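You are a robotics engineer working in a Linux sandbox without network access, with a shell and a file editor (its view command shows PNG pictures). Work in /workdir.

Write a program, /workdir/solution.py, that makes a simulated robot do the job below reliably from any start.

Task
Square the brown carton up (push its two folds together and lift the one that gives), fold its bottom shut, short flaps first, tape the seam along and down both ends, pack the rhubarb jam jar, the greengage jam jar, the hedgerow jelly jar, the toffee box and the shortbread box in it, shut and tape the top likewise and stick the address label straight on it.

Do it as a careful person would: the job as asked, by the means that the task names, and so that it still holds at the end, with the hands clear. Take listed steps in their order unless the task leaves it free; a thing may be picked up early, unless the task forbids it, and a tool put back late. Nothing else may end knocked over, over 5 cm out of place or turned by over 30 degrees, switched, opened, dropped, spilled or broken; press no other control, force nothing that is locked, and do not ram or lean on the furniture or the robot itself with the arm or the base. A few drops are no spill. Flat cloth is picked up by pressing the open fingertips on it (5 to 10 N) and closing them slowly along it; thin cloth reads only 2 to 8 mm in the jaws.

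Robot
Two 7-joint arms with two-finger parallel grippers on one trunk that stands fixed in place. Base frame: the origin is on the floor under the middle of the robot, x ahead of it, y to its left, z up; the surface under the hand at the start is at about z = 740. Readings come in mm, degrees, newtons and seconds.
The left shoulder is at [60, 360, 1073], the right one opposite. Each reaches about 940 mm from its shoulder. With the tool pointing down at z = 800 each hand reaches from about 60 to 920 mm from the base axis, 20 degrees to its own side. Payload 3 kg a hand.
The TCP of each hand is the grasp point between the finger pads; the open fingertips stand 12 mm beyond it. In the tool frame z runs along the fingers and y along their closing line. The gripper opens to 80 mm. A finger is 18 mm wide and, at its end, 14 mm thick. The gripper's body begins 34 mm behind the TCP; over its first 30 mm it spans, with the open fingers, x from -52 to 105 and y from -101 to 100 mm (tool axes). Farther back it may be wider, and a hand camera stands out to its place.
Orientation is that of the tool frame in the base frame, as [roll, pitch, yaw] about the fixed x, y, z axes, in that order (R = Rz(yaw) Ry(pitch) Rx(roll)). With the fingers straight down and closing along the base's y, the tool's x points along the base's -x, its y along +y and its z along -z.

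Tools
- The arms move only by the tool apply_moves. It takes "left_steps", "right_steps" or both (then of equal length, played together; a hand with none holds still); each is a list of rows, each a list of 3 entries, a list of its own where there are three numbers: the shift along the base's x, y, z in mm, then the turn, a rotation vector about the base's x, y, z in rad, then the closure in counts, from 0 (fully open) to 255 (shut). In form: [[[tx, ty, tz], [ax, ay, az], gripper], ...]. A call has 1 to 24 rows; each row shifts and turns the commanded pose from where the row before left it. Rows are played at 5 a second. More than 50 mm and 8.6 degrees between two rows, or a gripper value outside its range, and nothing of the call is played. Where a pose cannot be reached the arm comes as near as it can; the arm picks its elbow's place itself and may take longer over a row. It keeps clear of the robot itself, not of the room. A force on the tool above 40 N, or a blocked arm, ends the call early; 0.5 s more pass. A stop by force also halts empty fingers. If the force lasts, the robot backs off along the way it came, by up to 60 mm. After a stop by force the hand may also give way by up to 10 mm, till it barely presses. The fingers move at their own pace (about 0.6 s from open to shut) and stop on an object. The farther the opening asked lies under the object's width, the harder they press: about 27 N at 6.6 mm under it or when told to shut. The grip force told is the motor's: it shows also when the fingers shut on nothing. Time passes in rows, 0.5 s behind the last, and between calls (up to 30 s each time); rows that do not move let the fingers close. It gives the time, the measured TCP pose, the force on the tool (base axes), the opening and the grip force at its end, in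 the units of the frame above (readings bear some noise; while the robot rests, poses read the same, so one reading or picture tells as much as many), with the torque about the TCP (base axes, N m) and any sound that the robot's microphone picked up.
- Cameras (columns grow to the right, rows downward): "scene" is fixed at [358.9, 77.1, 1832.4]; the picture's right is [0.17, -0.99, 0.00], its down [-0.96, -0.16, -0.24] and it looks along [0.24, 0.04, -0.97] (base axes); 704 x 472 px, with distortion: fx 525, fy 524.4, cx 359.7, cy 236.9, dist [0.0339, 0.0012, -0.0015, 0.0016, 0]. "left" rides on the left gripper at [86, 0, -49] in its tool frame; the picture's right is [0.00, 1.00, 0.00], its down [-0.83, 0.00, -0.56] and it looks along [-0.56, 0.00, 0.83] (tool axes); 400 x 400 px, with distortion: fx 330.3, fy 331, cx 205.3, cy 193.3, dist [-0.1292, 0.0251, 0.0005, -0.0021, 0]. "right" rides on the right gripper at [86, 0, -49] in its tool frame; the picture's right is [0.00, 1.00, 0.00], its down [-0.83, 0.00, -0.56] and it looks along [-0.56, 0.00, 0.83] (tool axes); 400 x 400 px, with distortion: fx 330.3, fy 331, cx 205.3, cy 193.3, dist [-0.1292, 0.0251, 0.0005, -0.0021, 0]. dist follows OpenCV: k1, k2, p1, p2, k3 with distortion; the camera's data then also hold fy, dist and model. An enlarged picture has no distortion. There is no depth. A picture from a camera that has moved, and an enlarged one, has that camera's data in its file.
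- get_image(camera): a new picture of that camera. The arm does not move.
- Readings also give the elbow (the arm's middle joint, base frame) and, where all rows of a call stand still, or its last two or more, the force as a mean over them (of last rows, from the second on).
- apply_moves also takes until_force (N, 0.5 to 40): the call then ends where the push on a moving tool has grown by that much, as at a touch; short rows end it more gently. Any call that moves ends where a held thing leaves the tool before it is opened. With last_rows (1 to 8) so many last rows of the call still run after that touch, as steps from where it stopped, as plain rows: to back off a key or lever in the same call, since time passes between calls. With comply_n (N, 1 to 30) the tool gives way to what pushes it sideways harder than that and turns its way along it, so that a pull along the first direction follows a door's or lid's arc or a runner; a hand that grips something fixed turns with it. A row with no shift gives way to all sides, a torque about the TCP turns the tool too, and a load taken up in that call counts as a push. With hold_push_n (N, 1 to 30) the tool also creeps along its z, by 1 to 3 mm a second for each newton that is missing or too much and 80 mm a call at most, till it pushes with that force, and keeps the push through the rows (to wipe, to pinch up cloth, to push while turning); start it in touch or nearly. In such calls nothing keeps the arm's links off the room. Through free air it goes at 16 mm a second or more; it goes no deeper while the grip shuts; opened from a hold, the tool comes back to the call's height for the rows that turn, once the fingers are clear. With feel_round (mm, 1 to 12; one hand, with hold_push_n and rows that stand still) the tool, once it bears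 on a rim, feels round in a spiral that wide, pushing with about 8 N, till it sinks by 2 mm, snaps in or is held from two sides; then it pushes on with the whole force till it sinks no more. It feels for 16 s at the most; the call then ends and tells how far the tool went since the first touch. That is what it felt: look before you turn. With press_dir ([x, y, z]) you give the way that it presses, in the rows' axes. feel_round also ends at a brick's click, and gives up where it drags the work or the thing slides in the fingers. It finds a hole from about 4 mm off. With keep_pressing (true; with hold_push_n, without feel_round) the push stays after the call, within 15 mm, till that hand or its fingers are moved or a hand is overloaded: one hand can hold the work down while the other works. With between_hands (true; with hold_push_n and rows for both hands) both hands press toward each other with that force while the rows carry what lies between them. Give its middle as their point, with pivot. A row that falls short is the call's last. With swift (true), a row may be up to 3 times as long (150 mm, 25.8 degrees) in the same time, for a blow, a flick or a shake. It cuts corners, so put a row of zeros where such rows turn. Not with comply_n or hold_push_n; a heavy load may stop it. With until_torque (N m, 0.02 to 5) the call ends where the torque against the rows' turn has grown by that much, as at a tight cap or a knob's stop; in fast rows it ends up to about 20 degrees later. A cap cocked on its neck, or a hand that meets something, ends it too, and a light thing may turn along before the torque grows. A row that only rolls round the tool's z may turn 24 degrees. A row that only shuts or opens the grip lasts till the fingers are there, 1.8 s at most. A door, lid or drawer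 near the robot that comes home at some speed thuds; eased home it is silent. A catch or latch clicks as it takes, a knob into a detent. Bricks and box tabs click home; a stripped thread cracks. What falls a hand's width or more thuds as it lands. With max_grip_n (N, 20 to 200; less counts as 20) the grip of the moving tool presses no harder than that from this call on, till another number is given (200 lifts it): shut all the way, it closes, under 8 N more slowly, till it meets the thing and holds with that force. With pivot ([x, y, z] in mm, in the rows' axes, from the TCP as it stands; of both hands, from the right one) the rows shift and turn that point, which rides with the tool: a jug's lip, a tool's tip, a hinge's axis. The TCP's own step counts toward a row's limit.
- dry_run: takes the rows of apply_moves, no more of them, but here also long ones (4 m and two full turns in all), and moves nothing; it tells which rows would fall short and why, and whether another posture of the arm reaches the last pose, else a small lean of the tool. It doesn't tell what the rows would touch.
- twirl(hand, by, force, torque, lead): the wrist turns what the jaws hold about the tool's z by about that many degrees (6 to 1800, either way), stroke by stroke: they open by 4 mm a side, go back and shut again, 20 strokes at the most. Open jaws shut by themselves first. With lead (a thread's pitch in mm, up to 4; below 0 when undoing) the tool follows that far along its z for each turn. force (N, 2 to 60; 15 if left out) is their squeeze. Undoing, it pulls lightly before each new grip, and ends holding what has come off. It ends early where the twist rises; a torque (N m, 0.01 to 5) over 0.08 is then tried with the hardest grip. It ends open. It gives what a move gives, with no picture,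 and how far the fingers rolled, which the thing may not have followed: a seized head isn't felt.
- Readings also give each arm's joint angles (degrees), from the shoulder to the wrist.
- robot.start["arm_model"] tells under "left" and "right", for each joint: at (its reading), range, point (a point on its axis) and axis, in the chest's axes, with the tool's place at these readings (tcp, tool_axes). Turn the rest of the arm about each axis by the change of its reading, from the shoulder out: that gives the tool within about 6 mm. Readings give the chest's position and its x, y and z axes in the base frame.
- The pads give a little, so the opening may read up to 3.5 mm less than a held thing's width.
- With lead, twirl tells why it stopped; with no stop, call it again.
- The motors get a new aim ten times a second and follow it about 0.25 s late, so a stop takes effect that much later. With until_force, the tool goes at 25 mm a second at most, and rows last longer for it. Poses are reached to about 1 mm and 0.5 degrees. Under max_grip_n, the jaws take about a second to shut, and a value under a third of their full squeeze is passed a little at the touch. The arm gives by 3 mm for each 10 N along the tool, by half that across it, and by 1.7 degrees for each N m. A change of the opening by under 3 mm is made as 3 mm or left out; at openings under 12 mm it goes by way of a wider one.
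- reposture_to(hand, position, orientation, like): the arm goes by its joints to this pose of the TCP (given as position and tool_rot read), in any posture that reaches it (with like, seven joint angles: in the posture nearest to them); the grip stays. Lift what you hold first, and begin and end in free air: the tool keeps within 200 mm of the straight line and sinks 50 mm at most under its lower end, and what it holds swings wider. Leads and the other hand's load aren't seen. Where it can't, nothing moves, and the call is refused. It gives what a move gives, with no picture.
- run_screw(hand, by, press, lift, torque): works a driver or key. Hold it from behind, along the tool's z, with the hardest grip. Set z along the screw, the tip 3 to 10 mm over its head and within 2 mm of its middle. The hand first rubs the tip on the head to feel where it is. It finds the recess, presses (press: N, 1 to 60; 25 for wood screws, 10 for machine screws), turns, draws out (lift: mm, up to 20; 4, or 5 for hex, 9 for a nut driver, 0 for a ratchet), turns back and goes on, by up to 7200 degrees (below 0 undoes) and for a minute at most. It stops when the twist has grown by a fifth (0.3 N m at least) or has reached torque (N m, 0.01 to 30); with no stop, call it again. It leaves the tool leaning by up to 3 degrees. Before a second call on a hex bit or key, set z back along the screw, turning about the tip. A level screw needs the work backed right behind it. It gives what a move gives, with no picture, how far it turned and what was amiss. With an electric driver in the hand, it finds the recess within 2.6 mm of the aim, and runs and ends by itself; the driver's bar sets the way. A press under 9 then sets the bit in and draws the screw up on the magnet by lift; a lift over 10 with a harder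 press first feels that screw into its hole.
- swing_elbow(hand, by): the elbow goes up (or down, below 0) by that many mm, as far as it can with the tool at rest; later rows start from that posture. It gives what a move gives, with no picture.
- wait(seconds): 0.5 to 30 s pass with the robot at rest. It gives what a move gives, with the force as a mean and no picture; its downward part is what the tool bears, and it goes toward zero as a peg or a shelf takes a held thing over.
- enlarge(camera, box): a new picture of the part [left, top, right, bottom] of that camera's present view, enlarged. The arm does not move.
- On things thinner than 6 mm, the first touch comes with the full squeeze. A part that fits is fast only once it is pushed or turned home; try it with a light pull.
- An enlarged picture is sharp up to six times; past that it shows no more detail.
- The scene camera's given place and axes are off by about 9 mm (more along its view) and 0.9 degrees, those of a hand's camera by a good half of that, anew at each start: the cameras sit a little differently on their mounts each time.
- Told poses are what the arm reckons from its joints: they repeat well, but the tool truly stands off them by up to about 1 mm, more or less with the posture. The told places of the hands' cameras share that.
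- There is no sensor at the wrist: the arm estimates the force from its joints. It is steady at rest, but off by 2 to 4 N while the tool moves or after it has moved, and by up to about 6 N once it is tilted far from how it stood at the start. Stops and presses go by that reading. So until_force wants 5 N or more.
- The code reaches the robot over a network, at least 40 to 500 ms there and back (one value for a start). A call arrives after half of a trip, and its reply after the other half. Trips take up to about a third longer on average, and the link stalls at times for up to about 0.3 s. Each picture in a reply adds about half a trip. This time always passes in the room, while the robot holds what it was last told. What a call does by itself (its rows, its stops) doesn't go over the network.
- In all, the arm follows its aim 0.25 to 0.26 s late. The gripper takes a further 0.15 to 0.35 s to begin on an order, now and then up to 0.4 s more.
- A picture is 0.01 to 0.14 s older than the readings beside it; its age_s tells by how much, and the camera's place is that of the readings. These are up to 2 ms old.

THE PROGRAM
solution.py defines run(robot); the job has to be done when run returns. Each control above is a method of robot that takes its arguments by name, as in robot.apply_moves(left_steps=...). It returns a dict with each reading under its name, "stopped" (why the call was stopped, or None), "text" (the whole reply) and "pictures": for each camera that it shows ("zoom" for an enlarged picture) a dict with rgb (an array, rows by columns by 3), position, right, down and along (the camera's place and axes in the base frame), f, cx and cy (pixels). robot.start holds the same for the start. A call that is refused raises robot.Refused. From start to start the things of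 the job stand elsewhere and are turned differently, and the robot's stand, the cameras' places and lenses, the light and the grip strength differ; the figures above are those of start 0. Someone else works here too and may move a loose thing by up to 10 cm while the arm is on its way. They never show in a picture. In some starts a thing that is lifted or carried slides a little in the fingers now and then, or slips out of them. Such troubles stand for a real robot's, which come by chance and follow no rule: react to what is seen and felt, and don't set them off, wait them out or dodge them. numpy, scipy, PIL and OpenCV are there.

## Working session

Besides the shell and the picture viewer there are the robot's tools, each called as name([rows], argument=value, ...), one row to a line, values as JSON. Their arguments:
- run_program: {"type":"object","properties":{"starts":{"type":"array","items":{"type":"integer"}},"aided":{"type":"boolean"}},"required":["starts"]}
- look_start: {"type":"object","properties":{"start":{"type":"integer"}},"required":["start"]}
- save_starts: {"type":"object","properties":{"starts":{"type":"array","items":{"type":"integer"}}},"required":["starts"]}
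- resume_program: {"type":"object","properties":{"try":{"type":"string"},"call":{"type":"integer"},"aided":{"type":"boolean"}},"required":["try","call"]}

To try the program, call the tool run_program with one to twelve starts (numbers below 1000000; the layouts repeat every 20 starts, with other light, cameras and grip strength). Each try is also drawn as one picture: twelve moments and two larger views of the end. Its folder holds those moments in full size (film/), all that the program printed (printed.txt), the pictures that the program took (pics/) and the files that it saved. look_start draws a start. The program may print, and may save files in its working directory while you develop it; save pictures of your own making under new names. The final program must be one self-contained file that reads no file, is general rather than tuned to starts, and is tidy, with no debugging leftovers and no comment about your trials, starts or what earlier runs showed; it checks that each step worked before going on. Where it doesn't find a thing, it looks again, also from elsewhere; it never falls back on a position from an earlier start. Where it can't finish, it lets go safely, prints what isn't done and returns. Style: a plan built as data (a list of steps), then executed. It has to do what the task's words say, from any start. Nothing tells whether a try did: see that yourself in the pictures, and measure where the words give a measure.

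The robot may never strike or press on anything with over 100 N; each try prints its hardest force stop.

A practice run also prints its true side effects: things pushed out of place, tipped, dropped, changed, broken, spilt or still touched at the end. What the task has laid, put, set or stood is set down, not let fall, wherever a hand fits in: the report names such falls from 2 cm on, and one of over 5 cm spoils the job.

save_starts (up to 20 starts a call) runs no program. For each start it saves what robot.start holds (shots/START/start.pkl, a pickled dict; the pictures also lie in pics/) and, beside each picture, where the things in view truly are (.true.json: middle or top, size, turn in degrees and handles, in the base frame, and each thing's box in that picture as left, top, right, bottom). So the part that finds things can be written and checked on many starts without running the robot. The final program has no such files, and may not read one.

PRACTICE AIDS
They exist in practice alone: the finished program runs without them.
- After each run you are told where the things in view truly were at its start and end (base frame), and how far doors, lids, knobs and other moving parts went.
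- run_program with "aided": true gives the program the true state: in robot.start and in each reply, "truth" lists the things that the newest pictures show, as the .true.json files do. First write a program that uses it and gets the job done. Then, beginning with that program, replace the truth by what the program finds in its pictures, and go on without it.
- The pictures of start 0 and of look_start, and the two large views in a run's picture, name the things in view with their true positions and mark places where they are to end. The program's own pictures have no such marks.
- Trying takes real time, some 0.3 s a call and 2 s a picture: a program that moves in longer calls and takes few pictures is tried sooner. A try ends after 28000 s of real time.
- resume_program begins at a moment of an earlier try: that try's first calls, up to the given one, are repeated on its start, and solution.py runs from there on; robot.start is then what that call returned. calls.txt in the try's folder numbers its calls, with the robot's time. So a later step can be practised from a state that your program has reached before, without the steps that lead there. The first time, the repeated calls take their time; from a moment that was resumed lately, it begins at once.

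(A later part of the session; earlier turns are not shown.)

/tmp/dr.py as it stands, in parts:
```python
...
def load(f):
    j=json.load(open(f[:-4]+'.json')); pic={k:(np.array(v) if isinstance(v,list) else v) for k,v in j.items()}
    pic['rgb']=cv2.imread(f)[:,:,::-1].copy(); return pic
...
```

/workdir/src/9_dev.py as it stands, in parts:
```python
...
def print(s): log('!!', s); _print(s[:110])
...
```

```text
truly, at the end (base frame, mm): brown carton middle [543.0, 158.0, 871.0], turned -180.0 degrees; rhubarb jam jar middle [435.0, 343.0, 771.0], turned -66.0 degrees; brown carton inside top [543.0, 76.0, 916.0], turned -180.0 degrees; greengage jam jar middle [794.0, 251.0, 771.0], turned 114.0 degrees; hedgerow jelly jar middle [531.0, 356.0, 771.0], turned -146.0 degrees; toffee box middle [779.0, 90.0, 770.0], turned 14.0 degrees; shortbread box middle [648.0, 341.0, 767.0], turned 105.0 degrees; address label middle [685.0, -520.0, 815.0], turned -90.0 degrees; brown carton front bottom flap middle [543.0, 125.0, 946.0], turned to 53.3 degrees (shut 90.0, open 0.0); brown carton right bottom flap middle [465.0, 75.0, 919.0], turned to 88.3 degrees (shut 90.0, open 0.0); brown carton right wall middle [424.0, 76.0, 871.0], turned to 88.6 degrees (shut 90.0, open 0.0); brown carton left bottom flap middle [617.0, 77.0, 919.0], turned to 88.3 degrees (shut 90.0, open 0.0); brown carton back bottom flap middle [540.0, 27.0, 946.0], turned to 53.3 degrees (shut 90.0, open 0.0); brown carton front top flap middle [543.0, 157.0, 780.0], turned to 1.2 degrees (shut 90.0, open 0.0); label feeder middle [711.0, -520.0, 777.0], turned -90.0 degrees
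truly, parts that move: brown carton back wall turns from 90 (shut) to 0 (open) degrees: 178 at the start, 49.6 to 178 on the way, 91.2 at the end; brown carton back bottom flap turns from 90 (shut) to 0 (open) degrees: 0 at the start, 0 to 90.3 on the way, 53.3 at the end; brown carton back top flap turns from 90 (shut) to 0 (open) degrees: 0 at the start, -0.1 to 0.8 on the way, -0 at the end; brown carton left bottom flap turns from 90 (shut) to 0 (open) degrees: 0 at the start, 0 to 141.4 on the way, 88.3 at the end; brown carton left wall turns from 90 (shut) to 0 (open) degrees: 2 at the start, 2 to 130.4 on the way, 88.9 at the end; brown carton front bottom flap turns from 90 (shut) to 0 (open) degrees: 0 at the start, 0 to 90.3 on the way, 53.3 at the end; brown carton front top flap turns from 90 (shut) to 0 (open) degrees: 0 at the start, 0 to 1.2 on the way, 1.2 at the end; brown carton left top flap turns from 90 (shut) to 0 (open) degrees: 0 at the start, 0 to 0 on the way, -0 at the end
clear the work spot: the toffee box is not between the fingers
tape the bottom: the gun has turned in the fingers
tape the bottom: stopped in row 7 (right hand): the held thing left the tool
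tape the bottom: stopped in row 10 (right hand): the held thing left the tool
tape the bottom: stopped in row 17 (right hand): the held thing left the tool
tape the bottom: stopped in row 8 (right hand): the held thing left the tool
tape the bottom: the tape gun is not to be found
tape the bottom: the tape gun is not to be found
tape the bottom: the tape gun is not to be found
Not done: tape the bottom; put the tape gun back; check the bottom tape; turn the carton upright; spread the top flaps; pack the rhubarb jam jar; check the rhubarb jam jar; pack the greengage jam jar; check the greengage jam jar; pack the hedgerow jelly jar; check the hedgerow jelly jar; pack the toffee box; check the toffee box; pack the shortbread box; check the shortbread box; fold the short top flaps; fold the long top flaps; tape the top; put the tape gun back; check the top tape; peel the label off; lay the label on; press the label down; check the label; clear the hands

start 123: the program ran to its end; ended at 1199 s after 474 calls; force stops 1, the hardest at 40 N; side effects: none; picture: runs/099_start123/film.png
truly, at the start (base frame, mm): brown carton middle [604.0, 57.0, 742.0], turned -76.0 degrees; rhubarb jam jar middle [482.0, 299.0, 771.0], turned -50.0 degrees; brown carton inside top [560.0, 46.0, 823.0], turned -76.0 degrees; greengage jam jar middle [597.0, 236.0, 771.0], turned 162.0 degrees; hedgerow jelly jar middle [454.0, 211.0, 771.0], turned 11.0 degrees; toffee box middle [644.0, 324.0, 770.0], turned 15.0 degrees; shortbread box middle [739.0, 379.0, 767.0], turned -131.0 degrees; address label middle [685.0, -470.0, 815.0], turned -90.0 degrees; brown carton back bottom flap middle [554.0, -120.0, 751.0], turned to 0.0 degrees (shut 90.0, open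 0.0); brown carton right bottom flap middle [566.0, -153.0, 745.0], turned to -0.0 degrees (shut 90.0, open 0.0); brown carton back wall middle [642.0, -98.0, 751.0], turned to 178.0 degrees (shut 90.0, open 0.0); brown carton right wall middle [651.0, -133.0, 745.0], turned to 2.0 degrees (shut 90.0, open 0.0); red tape gun middle [615.0, -311.0, 769.0], turned -1.0 degrees; brown carton back top flap middle [731.0, -76.0, 751.0], turned to 0.0 degrees (shut 90.0, open 0.0); brown carton right top flap middle [736.0, -111.0, 745.0], turned to -0.0 degrees (shut 90.0, open 0.0); brown carton front bottom flap middle [515.0, 35.0, 742.0], turned to 0.0 degrees (shut 90.0, open 0.0)
truly, at the end (base frame, mm): brown carton middle [549.0, 189.0, 792.0], turned -1.0 degrees; address label middle [539.0, 69.0, 845.0], turned -90.0 degrees; brown carton front top flap middle [549.0, 149.0, 843.0], turned to 90.2 degrees (shut 90.0, open 0.0); brown carton left top flap middle [473.0, 109.0, 839.0], turned to 90.0 degrees (shut 90.0, open 0.0); red tape gun middle [619.0, -317.0, 769.0], turned -1.0 degrees; label feeder middle [711.0, -470.0, 777.0], turned -90.0 degrees; brown carton left wall middle [433.0, 109.0, 792.0], turned to 88.9 degrees (shut 90.0, open 0.0); brown carton right top flap middle [626.0, 106.0, 839.0], turned to 90.0 degrees (shut 90.0, open 0.0); brown carton back top flap middle [551.0, 66.0, 843.0], turned to 90.2 degrees (shut 90.0, open 0.0)
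truly, parts that move: brown carton back bottom flap turns from 90 (shut) to 0 (open) degrees: 0 at the start, -0.3 to 90.3 on the way, 90 at the end; brown carton right bottom flap turns from 90 (shut) to 0 (open) degrees: -0 at the start, -0 to 141.7 on the way, 89.7 at the end; brown carton back wall turns from 90 (shut) to 0 (open) degrees: 178 at the start, 50.7 to 178 on the way, 91.1 at the end; brown carton right wall turns from 90 (shut) to 0 (open) degrees: 2 at the start, 2 to 129.3 on the way, 88.9 at the end; brown carton back top flap turns from 90 (shut) to 0 (open) degrees: 0 at the start, -138 to 90.3 on the way, 90.2 at the end; brown carton right top flap turns from 90 (shut) to 0 (open) degrees: -0 at the start, -25.6 to 105.7 on the way, 90 at the end; brown carton front bottom flap turns from 90 (shut) to 0 (open) degrees: 0 at the start, 0 to 90.3 on the way, 90 at the end; brown carton left wall turns from 90 (shut) to 0 (open) degrees: 2 at the start, 2 to 129.3 on the way, 88.9 at the end
square the carton up: stopped in row 9 (left hand): the force on the tool passed its limit at 40 N (the readings are from after the stop)
The carton is packed, taped and labelled.

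start 124: the program ran to its end; ended at 1165 s after 488 calls; force stops 0; side effects: none; picture: runs/099_start124/film.png
truly, at the start (base frame, mm): brown carton middle [516.0, 91.0, 742.0], turned -96.0 degrees; rhubarb jam jar middle [542.0, 274.0, 771.0], turned -104.0 degrees; brown carton inside top [472.0, 95.0, 823.0], turned -96.0 degrees; greengage jam jar middle [466.0, 291.0, 771.0], turned -173.0 degrees; hedgerow jelly jar middle [782.0, 313.0, 771.0], turned -8.0 degrees; toffee box middle [758.0, 396.0, 770.0], turned -68.0 degrees; shortbread box middle [668.0, 318.0, 767.0], turned -9.0 degrees; address label middle [635.0, -420.0, 815.0], turned -90.0 degrees; brown carton back wall middle [499.0, -68.0, 751.0], turned to 178.0 degrees (shut 90.0, open 0.0); brown carton back top flap middle [590.0, -78.0, 751.0], turned to 0.0 degrees (shut 90.0, open 0.0); brown carton back bottom flap middle [408.0, -58.0, 751.0], turned to 0.0 degrees (shut 90.0, open 0.0); red tape gun middle [572.0, -269.0, 769.0], turned 3.0 degrees; brown carton front top flap middle [607.0, 81.0, 742.0], turned to 0.0 degrees (shut 90.0, open 0.0); brown carton front bottom flap middle [426.0, 101.0, 742.0], turned to 0.0 degrees (shut 90.0, open 0.0); brown carton left bottom flap middle [433.0, 135.0, 748.0], turned to 0.0 degrees (shut 90.0, open 0.0); brown carton left wall middle [520.0, 126.0, 748.0], turned to 2.0 degrees (shut 90.0, open 0.0)
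truly, at the end (base frame, mm): brown carton middle [535.0, 190.0, 792.0], turned 0.0 degrees; address label middle [537.0, 72.0, 845.0], turned -89.0 degrees; brown carton front top flap middle [535.0, 149.0, 843.0], turned to 90.2 degrees (shut 90.0, open 0.0); label feeder middle [661.0, -420.0, 777.0], turned -90.0 degrees; brown carton left top flap middle [461.0, 109.0, 839.0], turned to 90.0 degrees (shut 90.0, open 0.0); red tape gun middle [575.0, -268.0, 769.0], turned 3.0 degrees; brown carton right top flap middle [613.0, 107.0, 839.0], turned to 90.0 degrees (shut 90.0, open 0.0); brown carton left wall middle [420.0, 108.0, 792.0], turned to 88.4 degrees (shut 90.0, open 0.0); brown carton back top flap middle [539.0, 67.0, 843.0], turned to 90.2 degrees (shut 90.0, open 0.0)
truly, parts that move: brown carton back wall turns from 90 (shut) to 0 (open) degrees: 178 at the start, 49.3 to 178 on the way, 91.6 at the end; brown carton back top flap turns from 90 (shut) to 0 (open) degrees: 0 at the start, -139.3 to 90.3 on the way, 90.2 at the end; brown carton back bottom flap turns from 90 (shut) to 0 (open) degrees: 0 at the start, 0 to 90.3 on the way, 90 at the end; brown carton front top flap turns from 90 (shut) to 0 (open) degrees: 0 at the start, -139.9 to 90.3 on the way, 90.2 at the end; brown carton front bottom flap turns from 90 (shut) to 0 (open) degrees: 0 at the start, 0 to 90.3 on the way, 90 at the end; brown carton left bottom flap turns from 90 (shut) to 0 (open) degrees: 0 at the start, 0 to 143.1 on the way, 89.7 at the end; brown carton left wall turns from 90 (shut) to 0 (open) degrees: 2 at the start, 2 to 130.7 on the way, 88.4 at the end; brown carton left top flap turns from 90 (shut) to 0 (open) degrees: 0 at the start, -25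 to 107.1 on the way, 90 at the end
pack the rhubarb jam jar: the rhubarb jam jar is not between the fingers
The carton is packed, taped and labelled.

start 125: the program ran to its end; ended at 1566 s after 612 calls; force stops 2, the hardest at 40 N; side effects: none; picture: runs/099_start125/film.png
truly, at the start (base frame, mm): brown carton middle [508.0, 84.0, 742.0], turned -92.0 degrees; rhubarb jam jar middle [602.0, 257.0, 771.0], turned -16.0 degrees; brown carton inside top [464.0, 85.0, 823.0], turned -92.0 degrees; greengage jam jar middle [487.0, 269.0, 771.0], turned -22.0 degrees; hedgerow jelly jar middle [708.0, 108.0, 771.0], turned 73.0 degrees; toffee box middle [558.0, 356.0, 770.0], turned 26.0 degrees; shortbread box middle [709.0, 212.0, 767.0], turned 69.0 degrees; address label middle [536.0, -475.0, 815.0], turned -92.0 degrees; brown carton right top flap middle [590.0, -114.0, 745.0], turned to -0.0 degrees (shut 90.0, open 0.0); brown carton back top flap middle [595.0, -79.0, 751.0], turned to 0.0 degrees (shut 90.0, open 0.0); brown carton right wall middle [502.0, -111.0, 745.0], turned to 2.0 degrees (shut 90.0, open 0.0); brown carton back wall middle [503.0, -76.0, 751.0], turned to 178.0 degrees (shut 90.0, open 0.0); red tape gun middle [526.0, -324.0, 769.0], turned -2.0 degrees; brown carton right bottom flap middle [415.0, -108.0, 745.0], turned to -0.0 degrees (shut 90.0, open 0.0); carton leaflet middle [876.0, -23.0, 873.0], turned -89.0 degrees; brown carton back bottom flap middle [412.0, -73.0, 751.0], turned to 0.0 degrees (shut 90.0, open 0.0)
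truly, at the end (base frame, mm): brown carton middle [535.0, 182.0, 792.0], turned -1.0 degrees; address label middle [538.0, 62.0, 845.0], turned -91.0 degrees; label feeder middle [562.0, -476.0, 777.0], turned -92.0 degrees; red tape gun middle [526.0, -322.0, 769.0], turned -2.0 degrees; brown carton front top flap middle [534.0, 141.0, 843.0], turned to 90.2 degrees (shut 90.0, open 0.0); brown carton left wall middle [418.0, 102.0, 792.0], turned to 88.5 degrees (shut 90.0, open 0.0); brown carton right top flap middle [611.0, 98.0, 839.0], turned to 90.0 degrees (shut 90.0, open 0.0); brown carton back top flap middle [536.0, 59.0, 843.0], turned to 90.2 degrees (shut 90.0, open 0.0)
truly, parts that move: brown carton right top flap turns from 90 (shut) to 0 (open) degrees: -0 at the start, -25.8 to 107.2 on the way, 90 at the end; brown carton back top flap turns from 90 (shut) to 0 (open) degrees: 0 at the start, -138.5 to 90.3 on the way, 90.2 at the end; brown carton right wall turns from 90 (shut) to 0 (open) degrees: 2 at the start, 2 to 130.6 on the way, 88.5 at the end; brown carton back wall turns from 90 (shut) to 0 (open) degrees: 178 at the start, 49.4 to 178 on the way, 91.5 at the end; brown carton right bottom flap turns from 90 (shut) to 0 (open) degrees: -0 at the start, -0 to 142.7 on the way, 89.7 at the end; brown carton back bottom flap turns from 90 (shut) to 0 (open) degrees: 0 at the start, -0.1 to 90.3 on the way, 90 at the end; brown carton left wall turns from 90 (shut) to 0 (open) degrees: 2 at the start, 2 to 130.6 on the way, 88.5 at the end; brown carton left bottom flap turns from 90 (shut) to 0 (open) degrees: 0 at the start, 0 to 142.1 on the way, 89.7 at the end
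clear the work spot: the rhubarb jam jar is not between the fingers
square the carton up: stopped in row 13 (right hand): the force on the tool passed its limit at 40 N (the readings are from after the stop)
square the carton up: stopped in row 13 (right hand): the force on the tool passed its limit at 40 N (the readings are from after the stop)
tape the top: the blade does not cut the tape
The carton is packed, taped and labelled.

start 126: the program ran to its end; ended at 1234 s after 507 calls; force stops 1, the hardest at 40 N; side effects: none; picture: runs/099_start126/film.png
truly, at the start (base frame, mm): brown carton middle [545.0, 95.0, 742.0], turned -90.0 degrees; rhubarb jam jar middle [406.0, 291.0, 771.0], turned -134.0 degrees; brown carton inside top [500.0, 95.0, 823.0], turned -90.0 degrees; greengage jam jar middle [404.0, 392.0, 771.0], turned 62.0 degrees; hedgerow jelly jar middle [760.0, 238.0, 771.0], turned -156.0 degrees; toffee box middle [713.0, 130.0, 770.0], turned -89.0 degrees; shortbread box middle [609.0, 351.0, 767.0], turned -179.0 degrees; address label middle [635.0, -420.0, 815.0], turned -90.0 degrees; brown carton back wall middle [545.0, -65.0, 751.0], turned to 178.0 degrees (shut 90.0, open 0.0); brown carton back bottom flap middle [454.0, -65.0, 751.0], turned to 0.0 degrees (shut 90.0, open 0.0); brown carton back top flap middle [636.0, -65.0, 751.0], turned to 0.0 degrees (shut 90.0, open 0.0); red tape gun middle [569.0, -273.0, 769.0], turned 5.0 degrees; brown carton front bottom flap middle [454.0, 95.0, 742.0], turned to 0.0 degrees (shut 90.0, open 0.0); brown carton left wall middle [545.0, 130.0, 748.0], turned to 2.0 degrees (shut 90.0, open 0.0); brown carton left bottom flap middle [458.0, 130.0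, 748.0], turned to 0.0 degrees (shut 90.0, open 0.0); brown carton front top flap middle [636.0, 95.0, 742.0], turned to 0.0 degrees (shut 90.0, open 0.0)
truly, at the end (base frame, mm): brown carton middle [546.0, 184.0, 792.0], turned 1.0 degrees; address label middle [551.0, 65.0, 845.0], turned -89.0 degrees; brown carton front top flap middle [547.0, 143.0, 843.0], turned to 90.2 degrees (shut 90.0, open 0.0); red tape gun middle [572.0, -271.0, 769.0], turned 5.0 degrees; label feeder middle [661.0, -420.0, 777.0], turned -90.0 degrees; brown carton left top flap middle [473.0, 102.0, 839.0], turned to 90.0 degrees (shut 90.0, open 0.0); brown carton left wall middle [432.0, 101.0, 792.0], turned to 88.8 degrees (shut 90.0, open 0.0); brown carton right top flap middle [625.0, 102.0, 839.0], turned to 90.0 degrees (shut 90.0, open 0.0); brown carton back top flap middle [551.0, 61.0, 843.0], turned to 90.2 degrees (shut 90.0, open 0.0)
truly, parts that move: brown carton back wall turns from 90 (shut) to 0 (open) degrees: 178 at the start, 49.6 to 178 on the way, 91.2 at the end; brown carton back bottom flap turns from 90 (shut) to 0 (open) degrees: 0 at the start, -0.1 to 90.3 on the way, 90 at the end; brown carton back top flap turns from 90 (shut) to 0 (open) degrees: 0 at the start, -138.1 to 90.3 on the way, 90.2 at the end; brown carton front bottom flap turns from 90 (shut) to 0 (open) degrees: 0 at the start, 0 to 90.3 on the way, 90 at the end; brown carton left wall turns from 90 (shut) to 0 (open) degrees: 2 at the start, 2 to 130.4 on the way, 88.8 at the end; brown carton left bottom flap turns from 90 (shut) to 0 (open) degrees: 0 at the start, 0 to 142.9 on the way, 89.7 at the end; brown carton front top flap turns from 90 (shut) to 0 (open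) degrees: 0 at the start, -139.1 to 90.3 on the way, 90.2 at the end; brown carton left top flap turns from 90 (shut) to 0 (open) degrees: 0 at the start, -25.6 to 106.9 on the way, 90 at the end
square the carton up: stopped in row 20 (left hand): the force on the tool passed its limit at 40 N (the readings are from after the stop)
The carton is packed, taped and labelled.

start 127: the program ran to its end; ended at 1232 s after 530 calls; force stops 2, the hardest at 40 N; side effects: none; picture: runs/099_start127/film.png
truly, at the start (base frame, mm): brown carton middle [535.0, 92.0, 742.0], turned -82.0 degrees; rhubarb jam jar middle [453.0, 334.0, 771.0], turned 105.0 degrees; brown carton inside top [491.0, 86.0, 823.0], turned -82.0 degrees; greengage jam jar middle [339.0, 386.0, 771.0], turned -102.0 degrees; hedgerow jelly jar middle [539.0, 434.0, 771.0], turned -125.0 degrees; toffee box middle [710.0, 333.0, 770.0], turned -45.0 degrees; shortbread box middle [559.0, 284.0, 767.0], turned -109.0 degrees; address label middle [581.0, -423.0, 815.0], turned -91.0 degrees; brown carton back top flap middle [648.0, -53.0, 751.0], turned to 0.0 degrees (shut 90.0, open 0.0); brown carton back wall middle [558.0, -66.0, 751.0], turned to 178.0 degrees (shut 90.0, open 0.0); brown carton right wall middle [563.0, -101.0, 745.0], turned to 2.0 degrees (shut 90.0, open 0.0); brown carton front top flap middle [626.0, 105.0, 742.0], turned to 0.0 degrees (shut 90.0, open 0.0); brown carton back bottom flap middle [468.0, -79.0, 751.0], turned to 0.0 degrees (shut 90.0, open 0.0); brown carton left top flap middle [617.0, 139.0, 748.0], turned to 0.0 degrees (shut 90.0, open 0.0); brown carton left wall middle [530.0, 127.0, 748.0], turned to 2.0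 degrees (shut 90.0, open 0.0); brown carton right bottom flap middle [476.0, -113.0, 745.0], turned to -0.0 degrees (shut 90.0, open 0.0)
truly, at the end (base frame, mm): brown carton middle [525.0, 188.0, 792.0], turned 3.0 degrees; address label middle [531.0, 69.0, 846.0], turned -87.0 degrees; label feeder middle [607.0, -424.0, 777.0], turned -91.0 degrees; brown carton front top flap middle [527.0, 147.0, 843.0], turned to 90.2 degrees (shut 90.0, open 0.0); brown carton left top flap middle [455.0, 104.0, 839.0], turned to 89.9 degrees (shut 90.0, open 0.0); red tape gun middle [579.0, -251.0, 769.0], turned 1.0 degrees; brown carton right top flap middle [607.0, 109.0, 839.0], turned to 89.9 degrees (shut 90.0, open 0.0); brown carton back top flap middle [535.0, 65.0, 843.0], turned to 90.2 degrees (shut 90.0, open 0.0); brown carton left wall middle [415.0, 101.0, 792.0], turned to 88.6 degrees (shut 90.0, open 0.0)
truly, parts that move: brown carton back top flap turns from 90 (shut) to 0 (open) degrees: 0 at the start, -139.7 to 90.3 on the way, 90.2 at the end; brown carton back wall turns from 90 (shut) to 0 (open) degrees: 178 at the start, 49.3 to 178 on the way, 91.4 at the end; brown carton right wall turns from 90 (shut) to 0 (open) degrees: 2 at the start, 2 to 130.7 on the way, 88.6 at the end; brown carton front top flap turns from 90 (shut) to 0 (open) degrees: 0 at the start, -137 to 90.3 on the way, 90.2 at the end; brown carton back bottom flap turns from 90 (shut) to 0 (open) degrees: 0 at the start, 0 to 90.3 on the way, 90 at the end; brown carton left top flap turns from 90 (shut) to 0 (open) degrees: 0 at the start, -25.2 to 105 on the way, 89.9 at the end; brown carton left wall turns from 90 (shut) to 0 (open) degrees: 2 at the start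, 2 to 130.7 on the way, 88.6 at the end; brown carton right bottom flap turns from 90 (shut) to 0 (open) degrees: -0 at the start, -0.1 to 142.4 on the way, 89.7 at the end
square the carton up: stopped in row 13 (right hand): the force on the tool passed its limit at 40 N (the readings are from after the stop)
square the carton up: stopped in row 13 (right hand): the force on the tool passed its limit at 40 N (the readings are from after the stop)
The carton is packed, taped and labelled.
```

```bash
cd /workdir && cmp solution.py runs/099_start127/solution.py && echo same && rm -f view/out.png && python3 - <<'E'
import cv2, numpy as np
ims=[]
for s in range(116,128):
    im=cv2.imread(f'runs/099_start{s}/film.png')[600:1000,20:620]
    im=cv2.resize(im,(525,350),interpolation=cv2.INTER_AREA); cv2.putText(im,str(s),(5,25),0,0.9,(0,0,255),2); ims.append(im)
cv2.imwrite('view/out.png',np.vstack([np.hstack(ims[i:i+3]) for i in range(0,12,3)]))
E
ls runs/099_start125/pics | grep png | tail -12
```

```text
same
575_right.png
577_right.png
585_right.png
629_right.png
633_left.png
636_right.png
639_left.png
642_left.png
644_right.png
651_right.png
659_right.png
670_right.png
```

View /workdir/view/out.png

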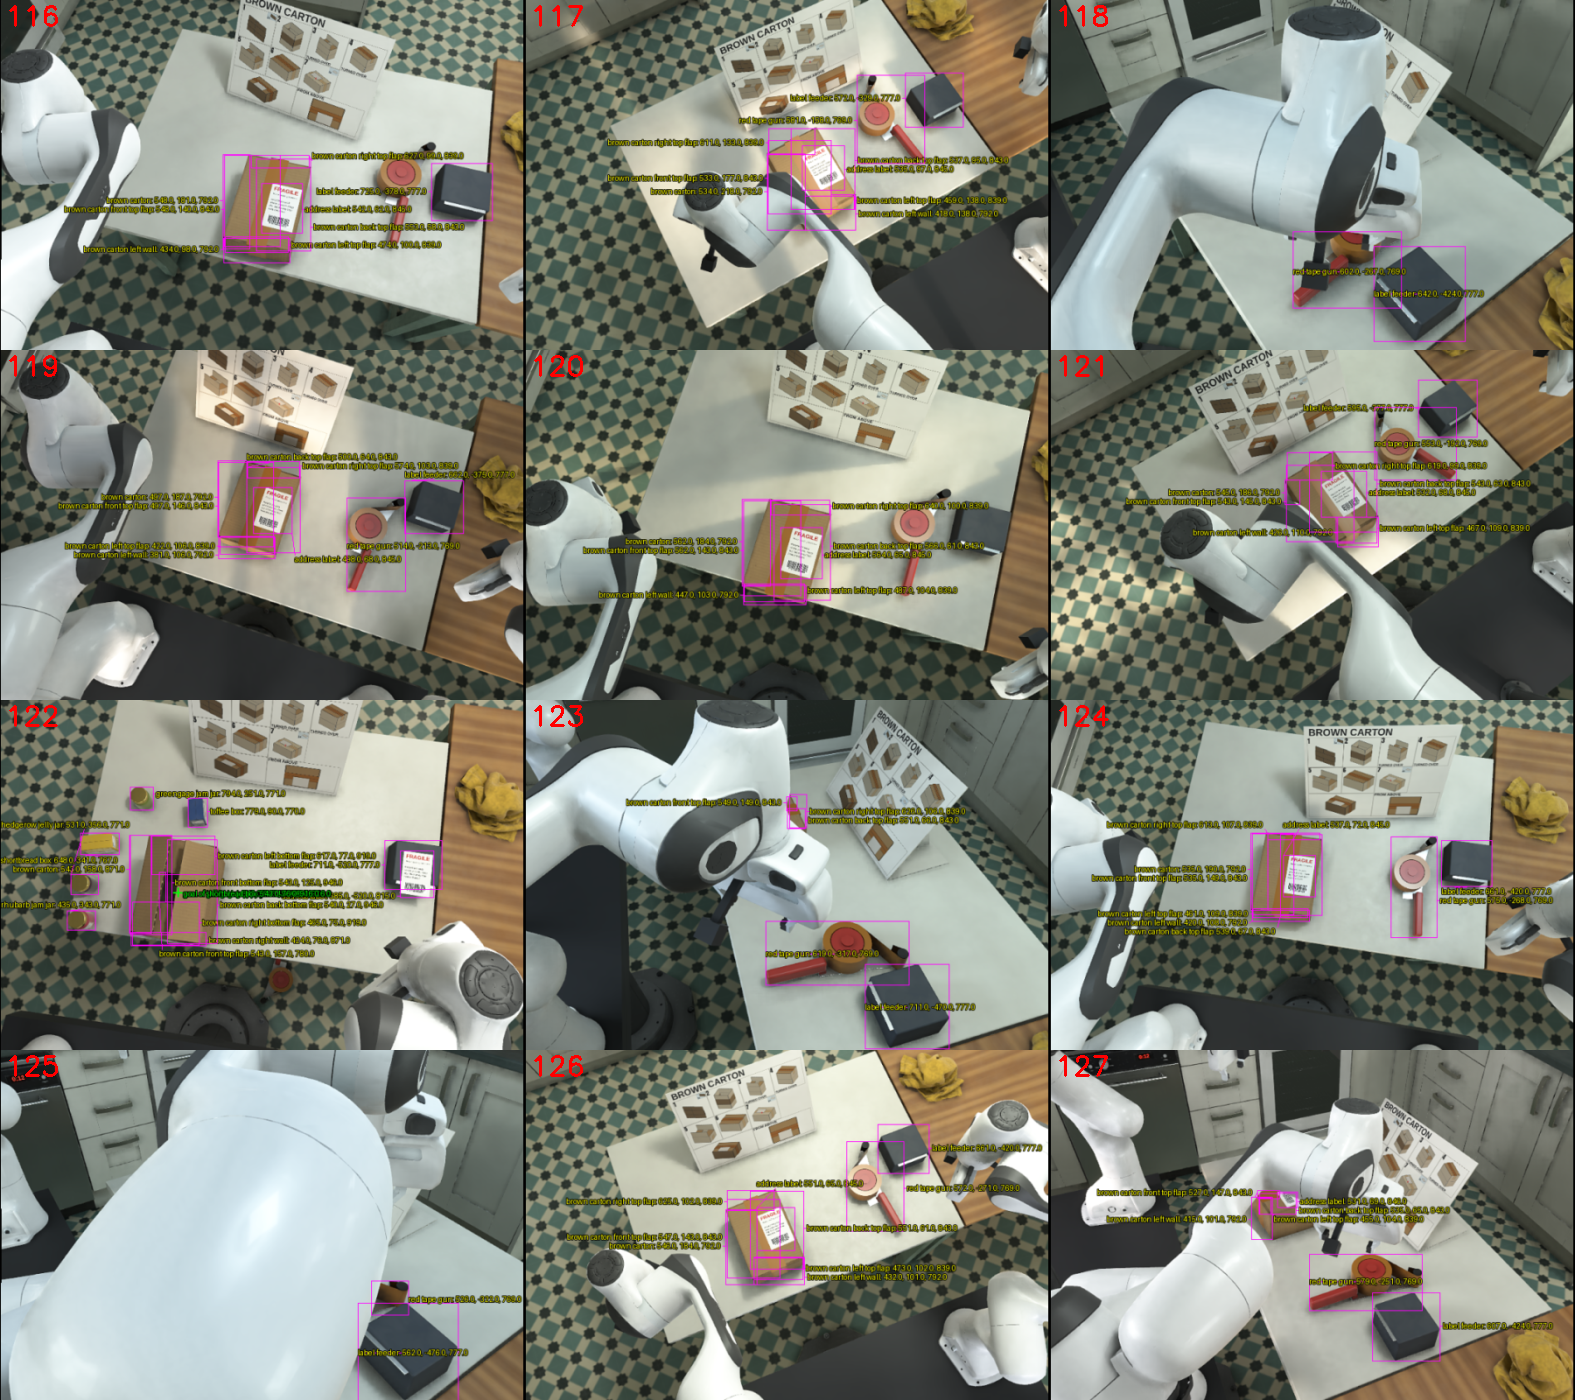

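```bash
cd /workdir && grep -n "def check_packed" -A22 src/*.py | cut -c1-150; cat runs/099_start125/pics/639_left.json; rm -f view/out.png; python3 - <<'E'
import cv2, numpy as np, json, glob
for name,starts in (('out',[116,117,118,119,120,121]),('out2',[123,124,125,126,127])):
  rows=[]
  for s in starts:
    fs=sorted(glob.glob(f'runs/099_start{s}/pics/*_left.png')+glob.glob(f'runs/099_start{s}/pics/*_right.png'))
    J=[json.load(open(f[:-4]+'.json')) for f in fs]
    al=lambda j: np.array(j.get('along') or j['axes']['along'])
    tape=[i for i,(f,j) in enumerate(zip(fs,J)) if 'left' in f and abs(al(j)[2]+0.809)<0.015 and abs(al(j)[0])>0.55 and i>20]
    inside=[i for i,(f,j) in enumerate(zip(fs,J)) if 'left' in f and al(j)[2]<-0.95 and tape[1]<i<tape[-2]]
    pick=[*tape[:2],inside[-1],*tape[-2:],len(fs)-1]
    ims=[]
    for i in pick:
        im=cv2.resize(cv2.imread(fs[i]),(266,266),interpolation=cv2.INTER_AREA); cv2.putText(im,f'{s} {fs[i].split("/")[-1][:3]}',(5,18),0,0.55,(0,0,255),2); ims.append(im)
    rows.append(np.hstack(ims))
  cv2.imwrite(f'view/{name}.png',np.vstack(rows))
E
```

```text
src/55_goods.py:286:def check_packed(job, attempt, good):
src/55_goods.py-287-    """The good's top has to show in its slot."""
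src/55_goods.py-288-    slot = slot_place(job, good)
src/55_goods.py-289-    if attempt:
src/55_goods.py-290-        job.arms.travel(245, left=camera_pose(world(slot, 60 * Z), -60 * attempt, 10, 300))
src/55_goods.py-291-    score = search([job.arms.look("left")], perched(good.shape, FLOOR), around(slot, 15 + 6 * attempt, 3), [slot[2]])[1]
src/55_goods.py-292-    require(score > 0.3, f"the {good.name} is not in its slot")
src/55_goods.py-293-
src/55_goods.py-294-
{"position": [290.4, 98.5, 1023.3], "right": [0.0021, 1.0, -0.0013], "down": [0.8085, -0.0009, 0.5885], "along": [0.5885, -0.0023, -0.8085], "f": 330.3, "cx": 205.3, "cy": 193.3, "fy": 331.0, "dist": [-0.1292, 0.0251, 0.0005, -0.0021, 0], "model": "radial", "age_s": 0.099}Traceback (most recent call last):
  File "<stdin>", line 10, in <module>
IndexError: list index out of range
```

View /workdir/view/out.png

```text
The path /workdir/view/out.png does not exist. Please provide a valid path.
```

View /workdir/view/out2.png

```text
The path /workdir/view/out2.png does not exist. Please provide a valid path.
```

```bash
cd /workdir && python3 - <<'E'
import cv2, numpy as np, json, glob
for name,starts in (('out',[116,117,118,119,120,121]),('out2',[123,124,125,126,127])):
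  rows=[]
  for s in starts:
    fs=sorted(glob.glob(f'runs/099_start{s}/pics/*_left.png')+glob.glob(f'runs/099_start{s}/pics/*_right.png'))
    J=[json.load(open(f[:-4]+'.json')) for f in fs]
    tape=[i for i,(f,j) in enumerate(zip(fs,J)) if 'left' in f and abs(j['along'][2]+0.809)<0.015 and abs(j['along'][0])>0.55 and j['position'][2]<1120 and i>20]
    left=[i for i,(f,j) in enumerate(zip(fs,J)) if 'left' in f and tape[1]<i<tape[-2] and j['position'][2]<1120 and abs(j['position'][1]-110)<130 and 400<j['position'][0]<720 and j['along'][2]>-0.9]
    print(s,len(tape),[(fs[i].split('/')[-1][:3],int(J[i]['position'][2])) for i in left])
    pick=[*tape[:2],left[-1],*tape[-2:],len(fs)-1]
    ims=[]
    for i in pick:
        im=cv2.resize(cv2.imread(fs[i]),(266,266),interpolation=cv2.INTER_AREA); cv2.putText(im,f'{s} {fs[i].split("/")[-1][:3]}',(5,18),0,0.55,(0,0,255),2); ims.append(im)
    rows.append(np.hstack(ims))
  cv2.imwrite(f'view/{name}.png',np.vstack(rows))
E
```

```text
116 4 [('321', 1033), ('335', 1032), ('349', 1033), ('362', 1033), ('375', 1032)]
117 5 [('339', 1033), ('351', 1034), ('364', 1034), ('378', 1035), ('391', 1034)]
118 6 [('320', 1032), ('334', 1034), ('346', 1034), ('360', 1032), ('373', 1032)]
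119 4 [('394', 1033), ('407', 1033), ('420', 1034), ('433', 1034), ('446', 1034)]
120 5 [('317', 1034), ('352', 1033), ('365', 1034), ('379', 1035), ('392', 1035)]
121 4 [('445', 1033), ('461', 1032), ('474', 1032), ('487', 1033), ('500', 1033)]
123 4 [('342', 1032), ('354', 1032), ('367', 1033), ('380', 1033), ('394', 1032)]
124 7 [('341', 1034), ('354', 1033), ('367', 1033), ('380', 1033), ('392', 1032)]
125 4 [('400', 1033), ('412', 1033), ('425', 1032), ('438', 1034), ('451', 1034)]
126 4 [('361', 1033), ('375', 1032), ('388', 1032), ('401', 1032), ('413', 1031)]
127 4 [('388', 1034), ('401', 1033), ('414', 1034), ('428', 1034), ('440', 1034)]
```

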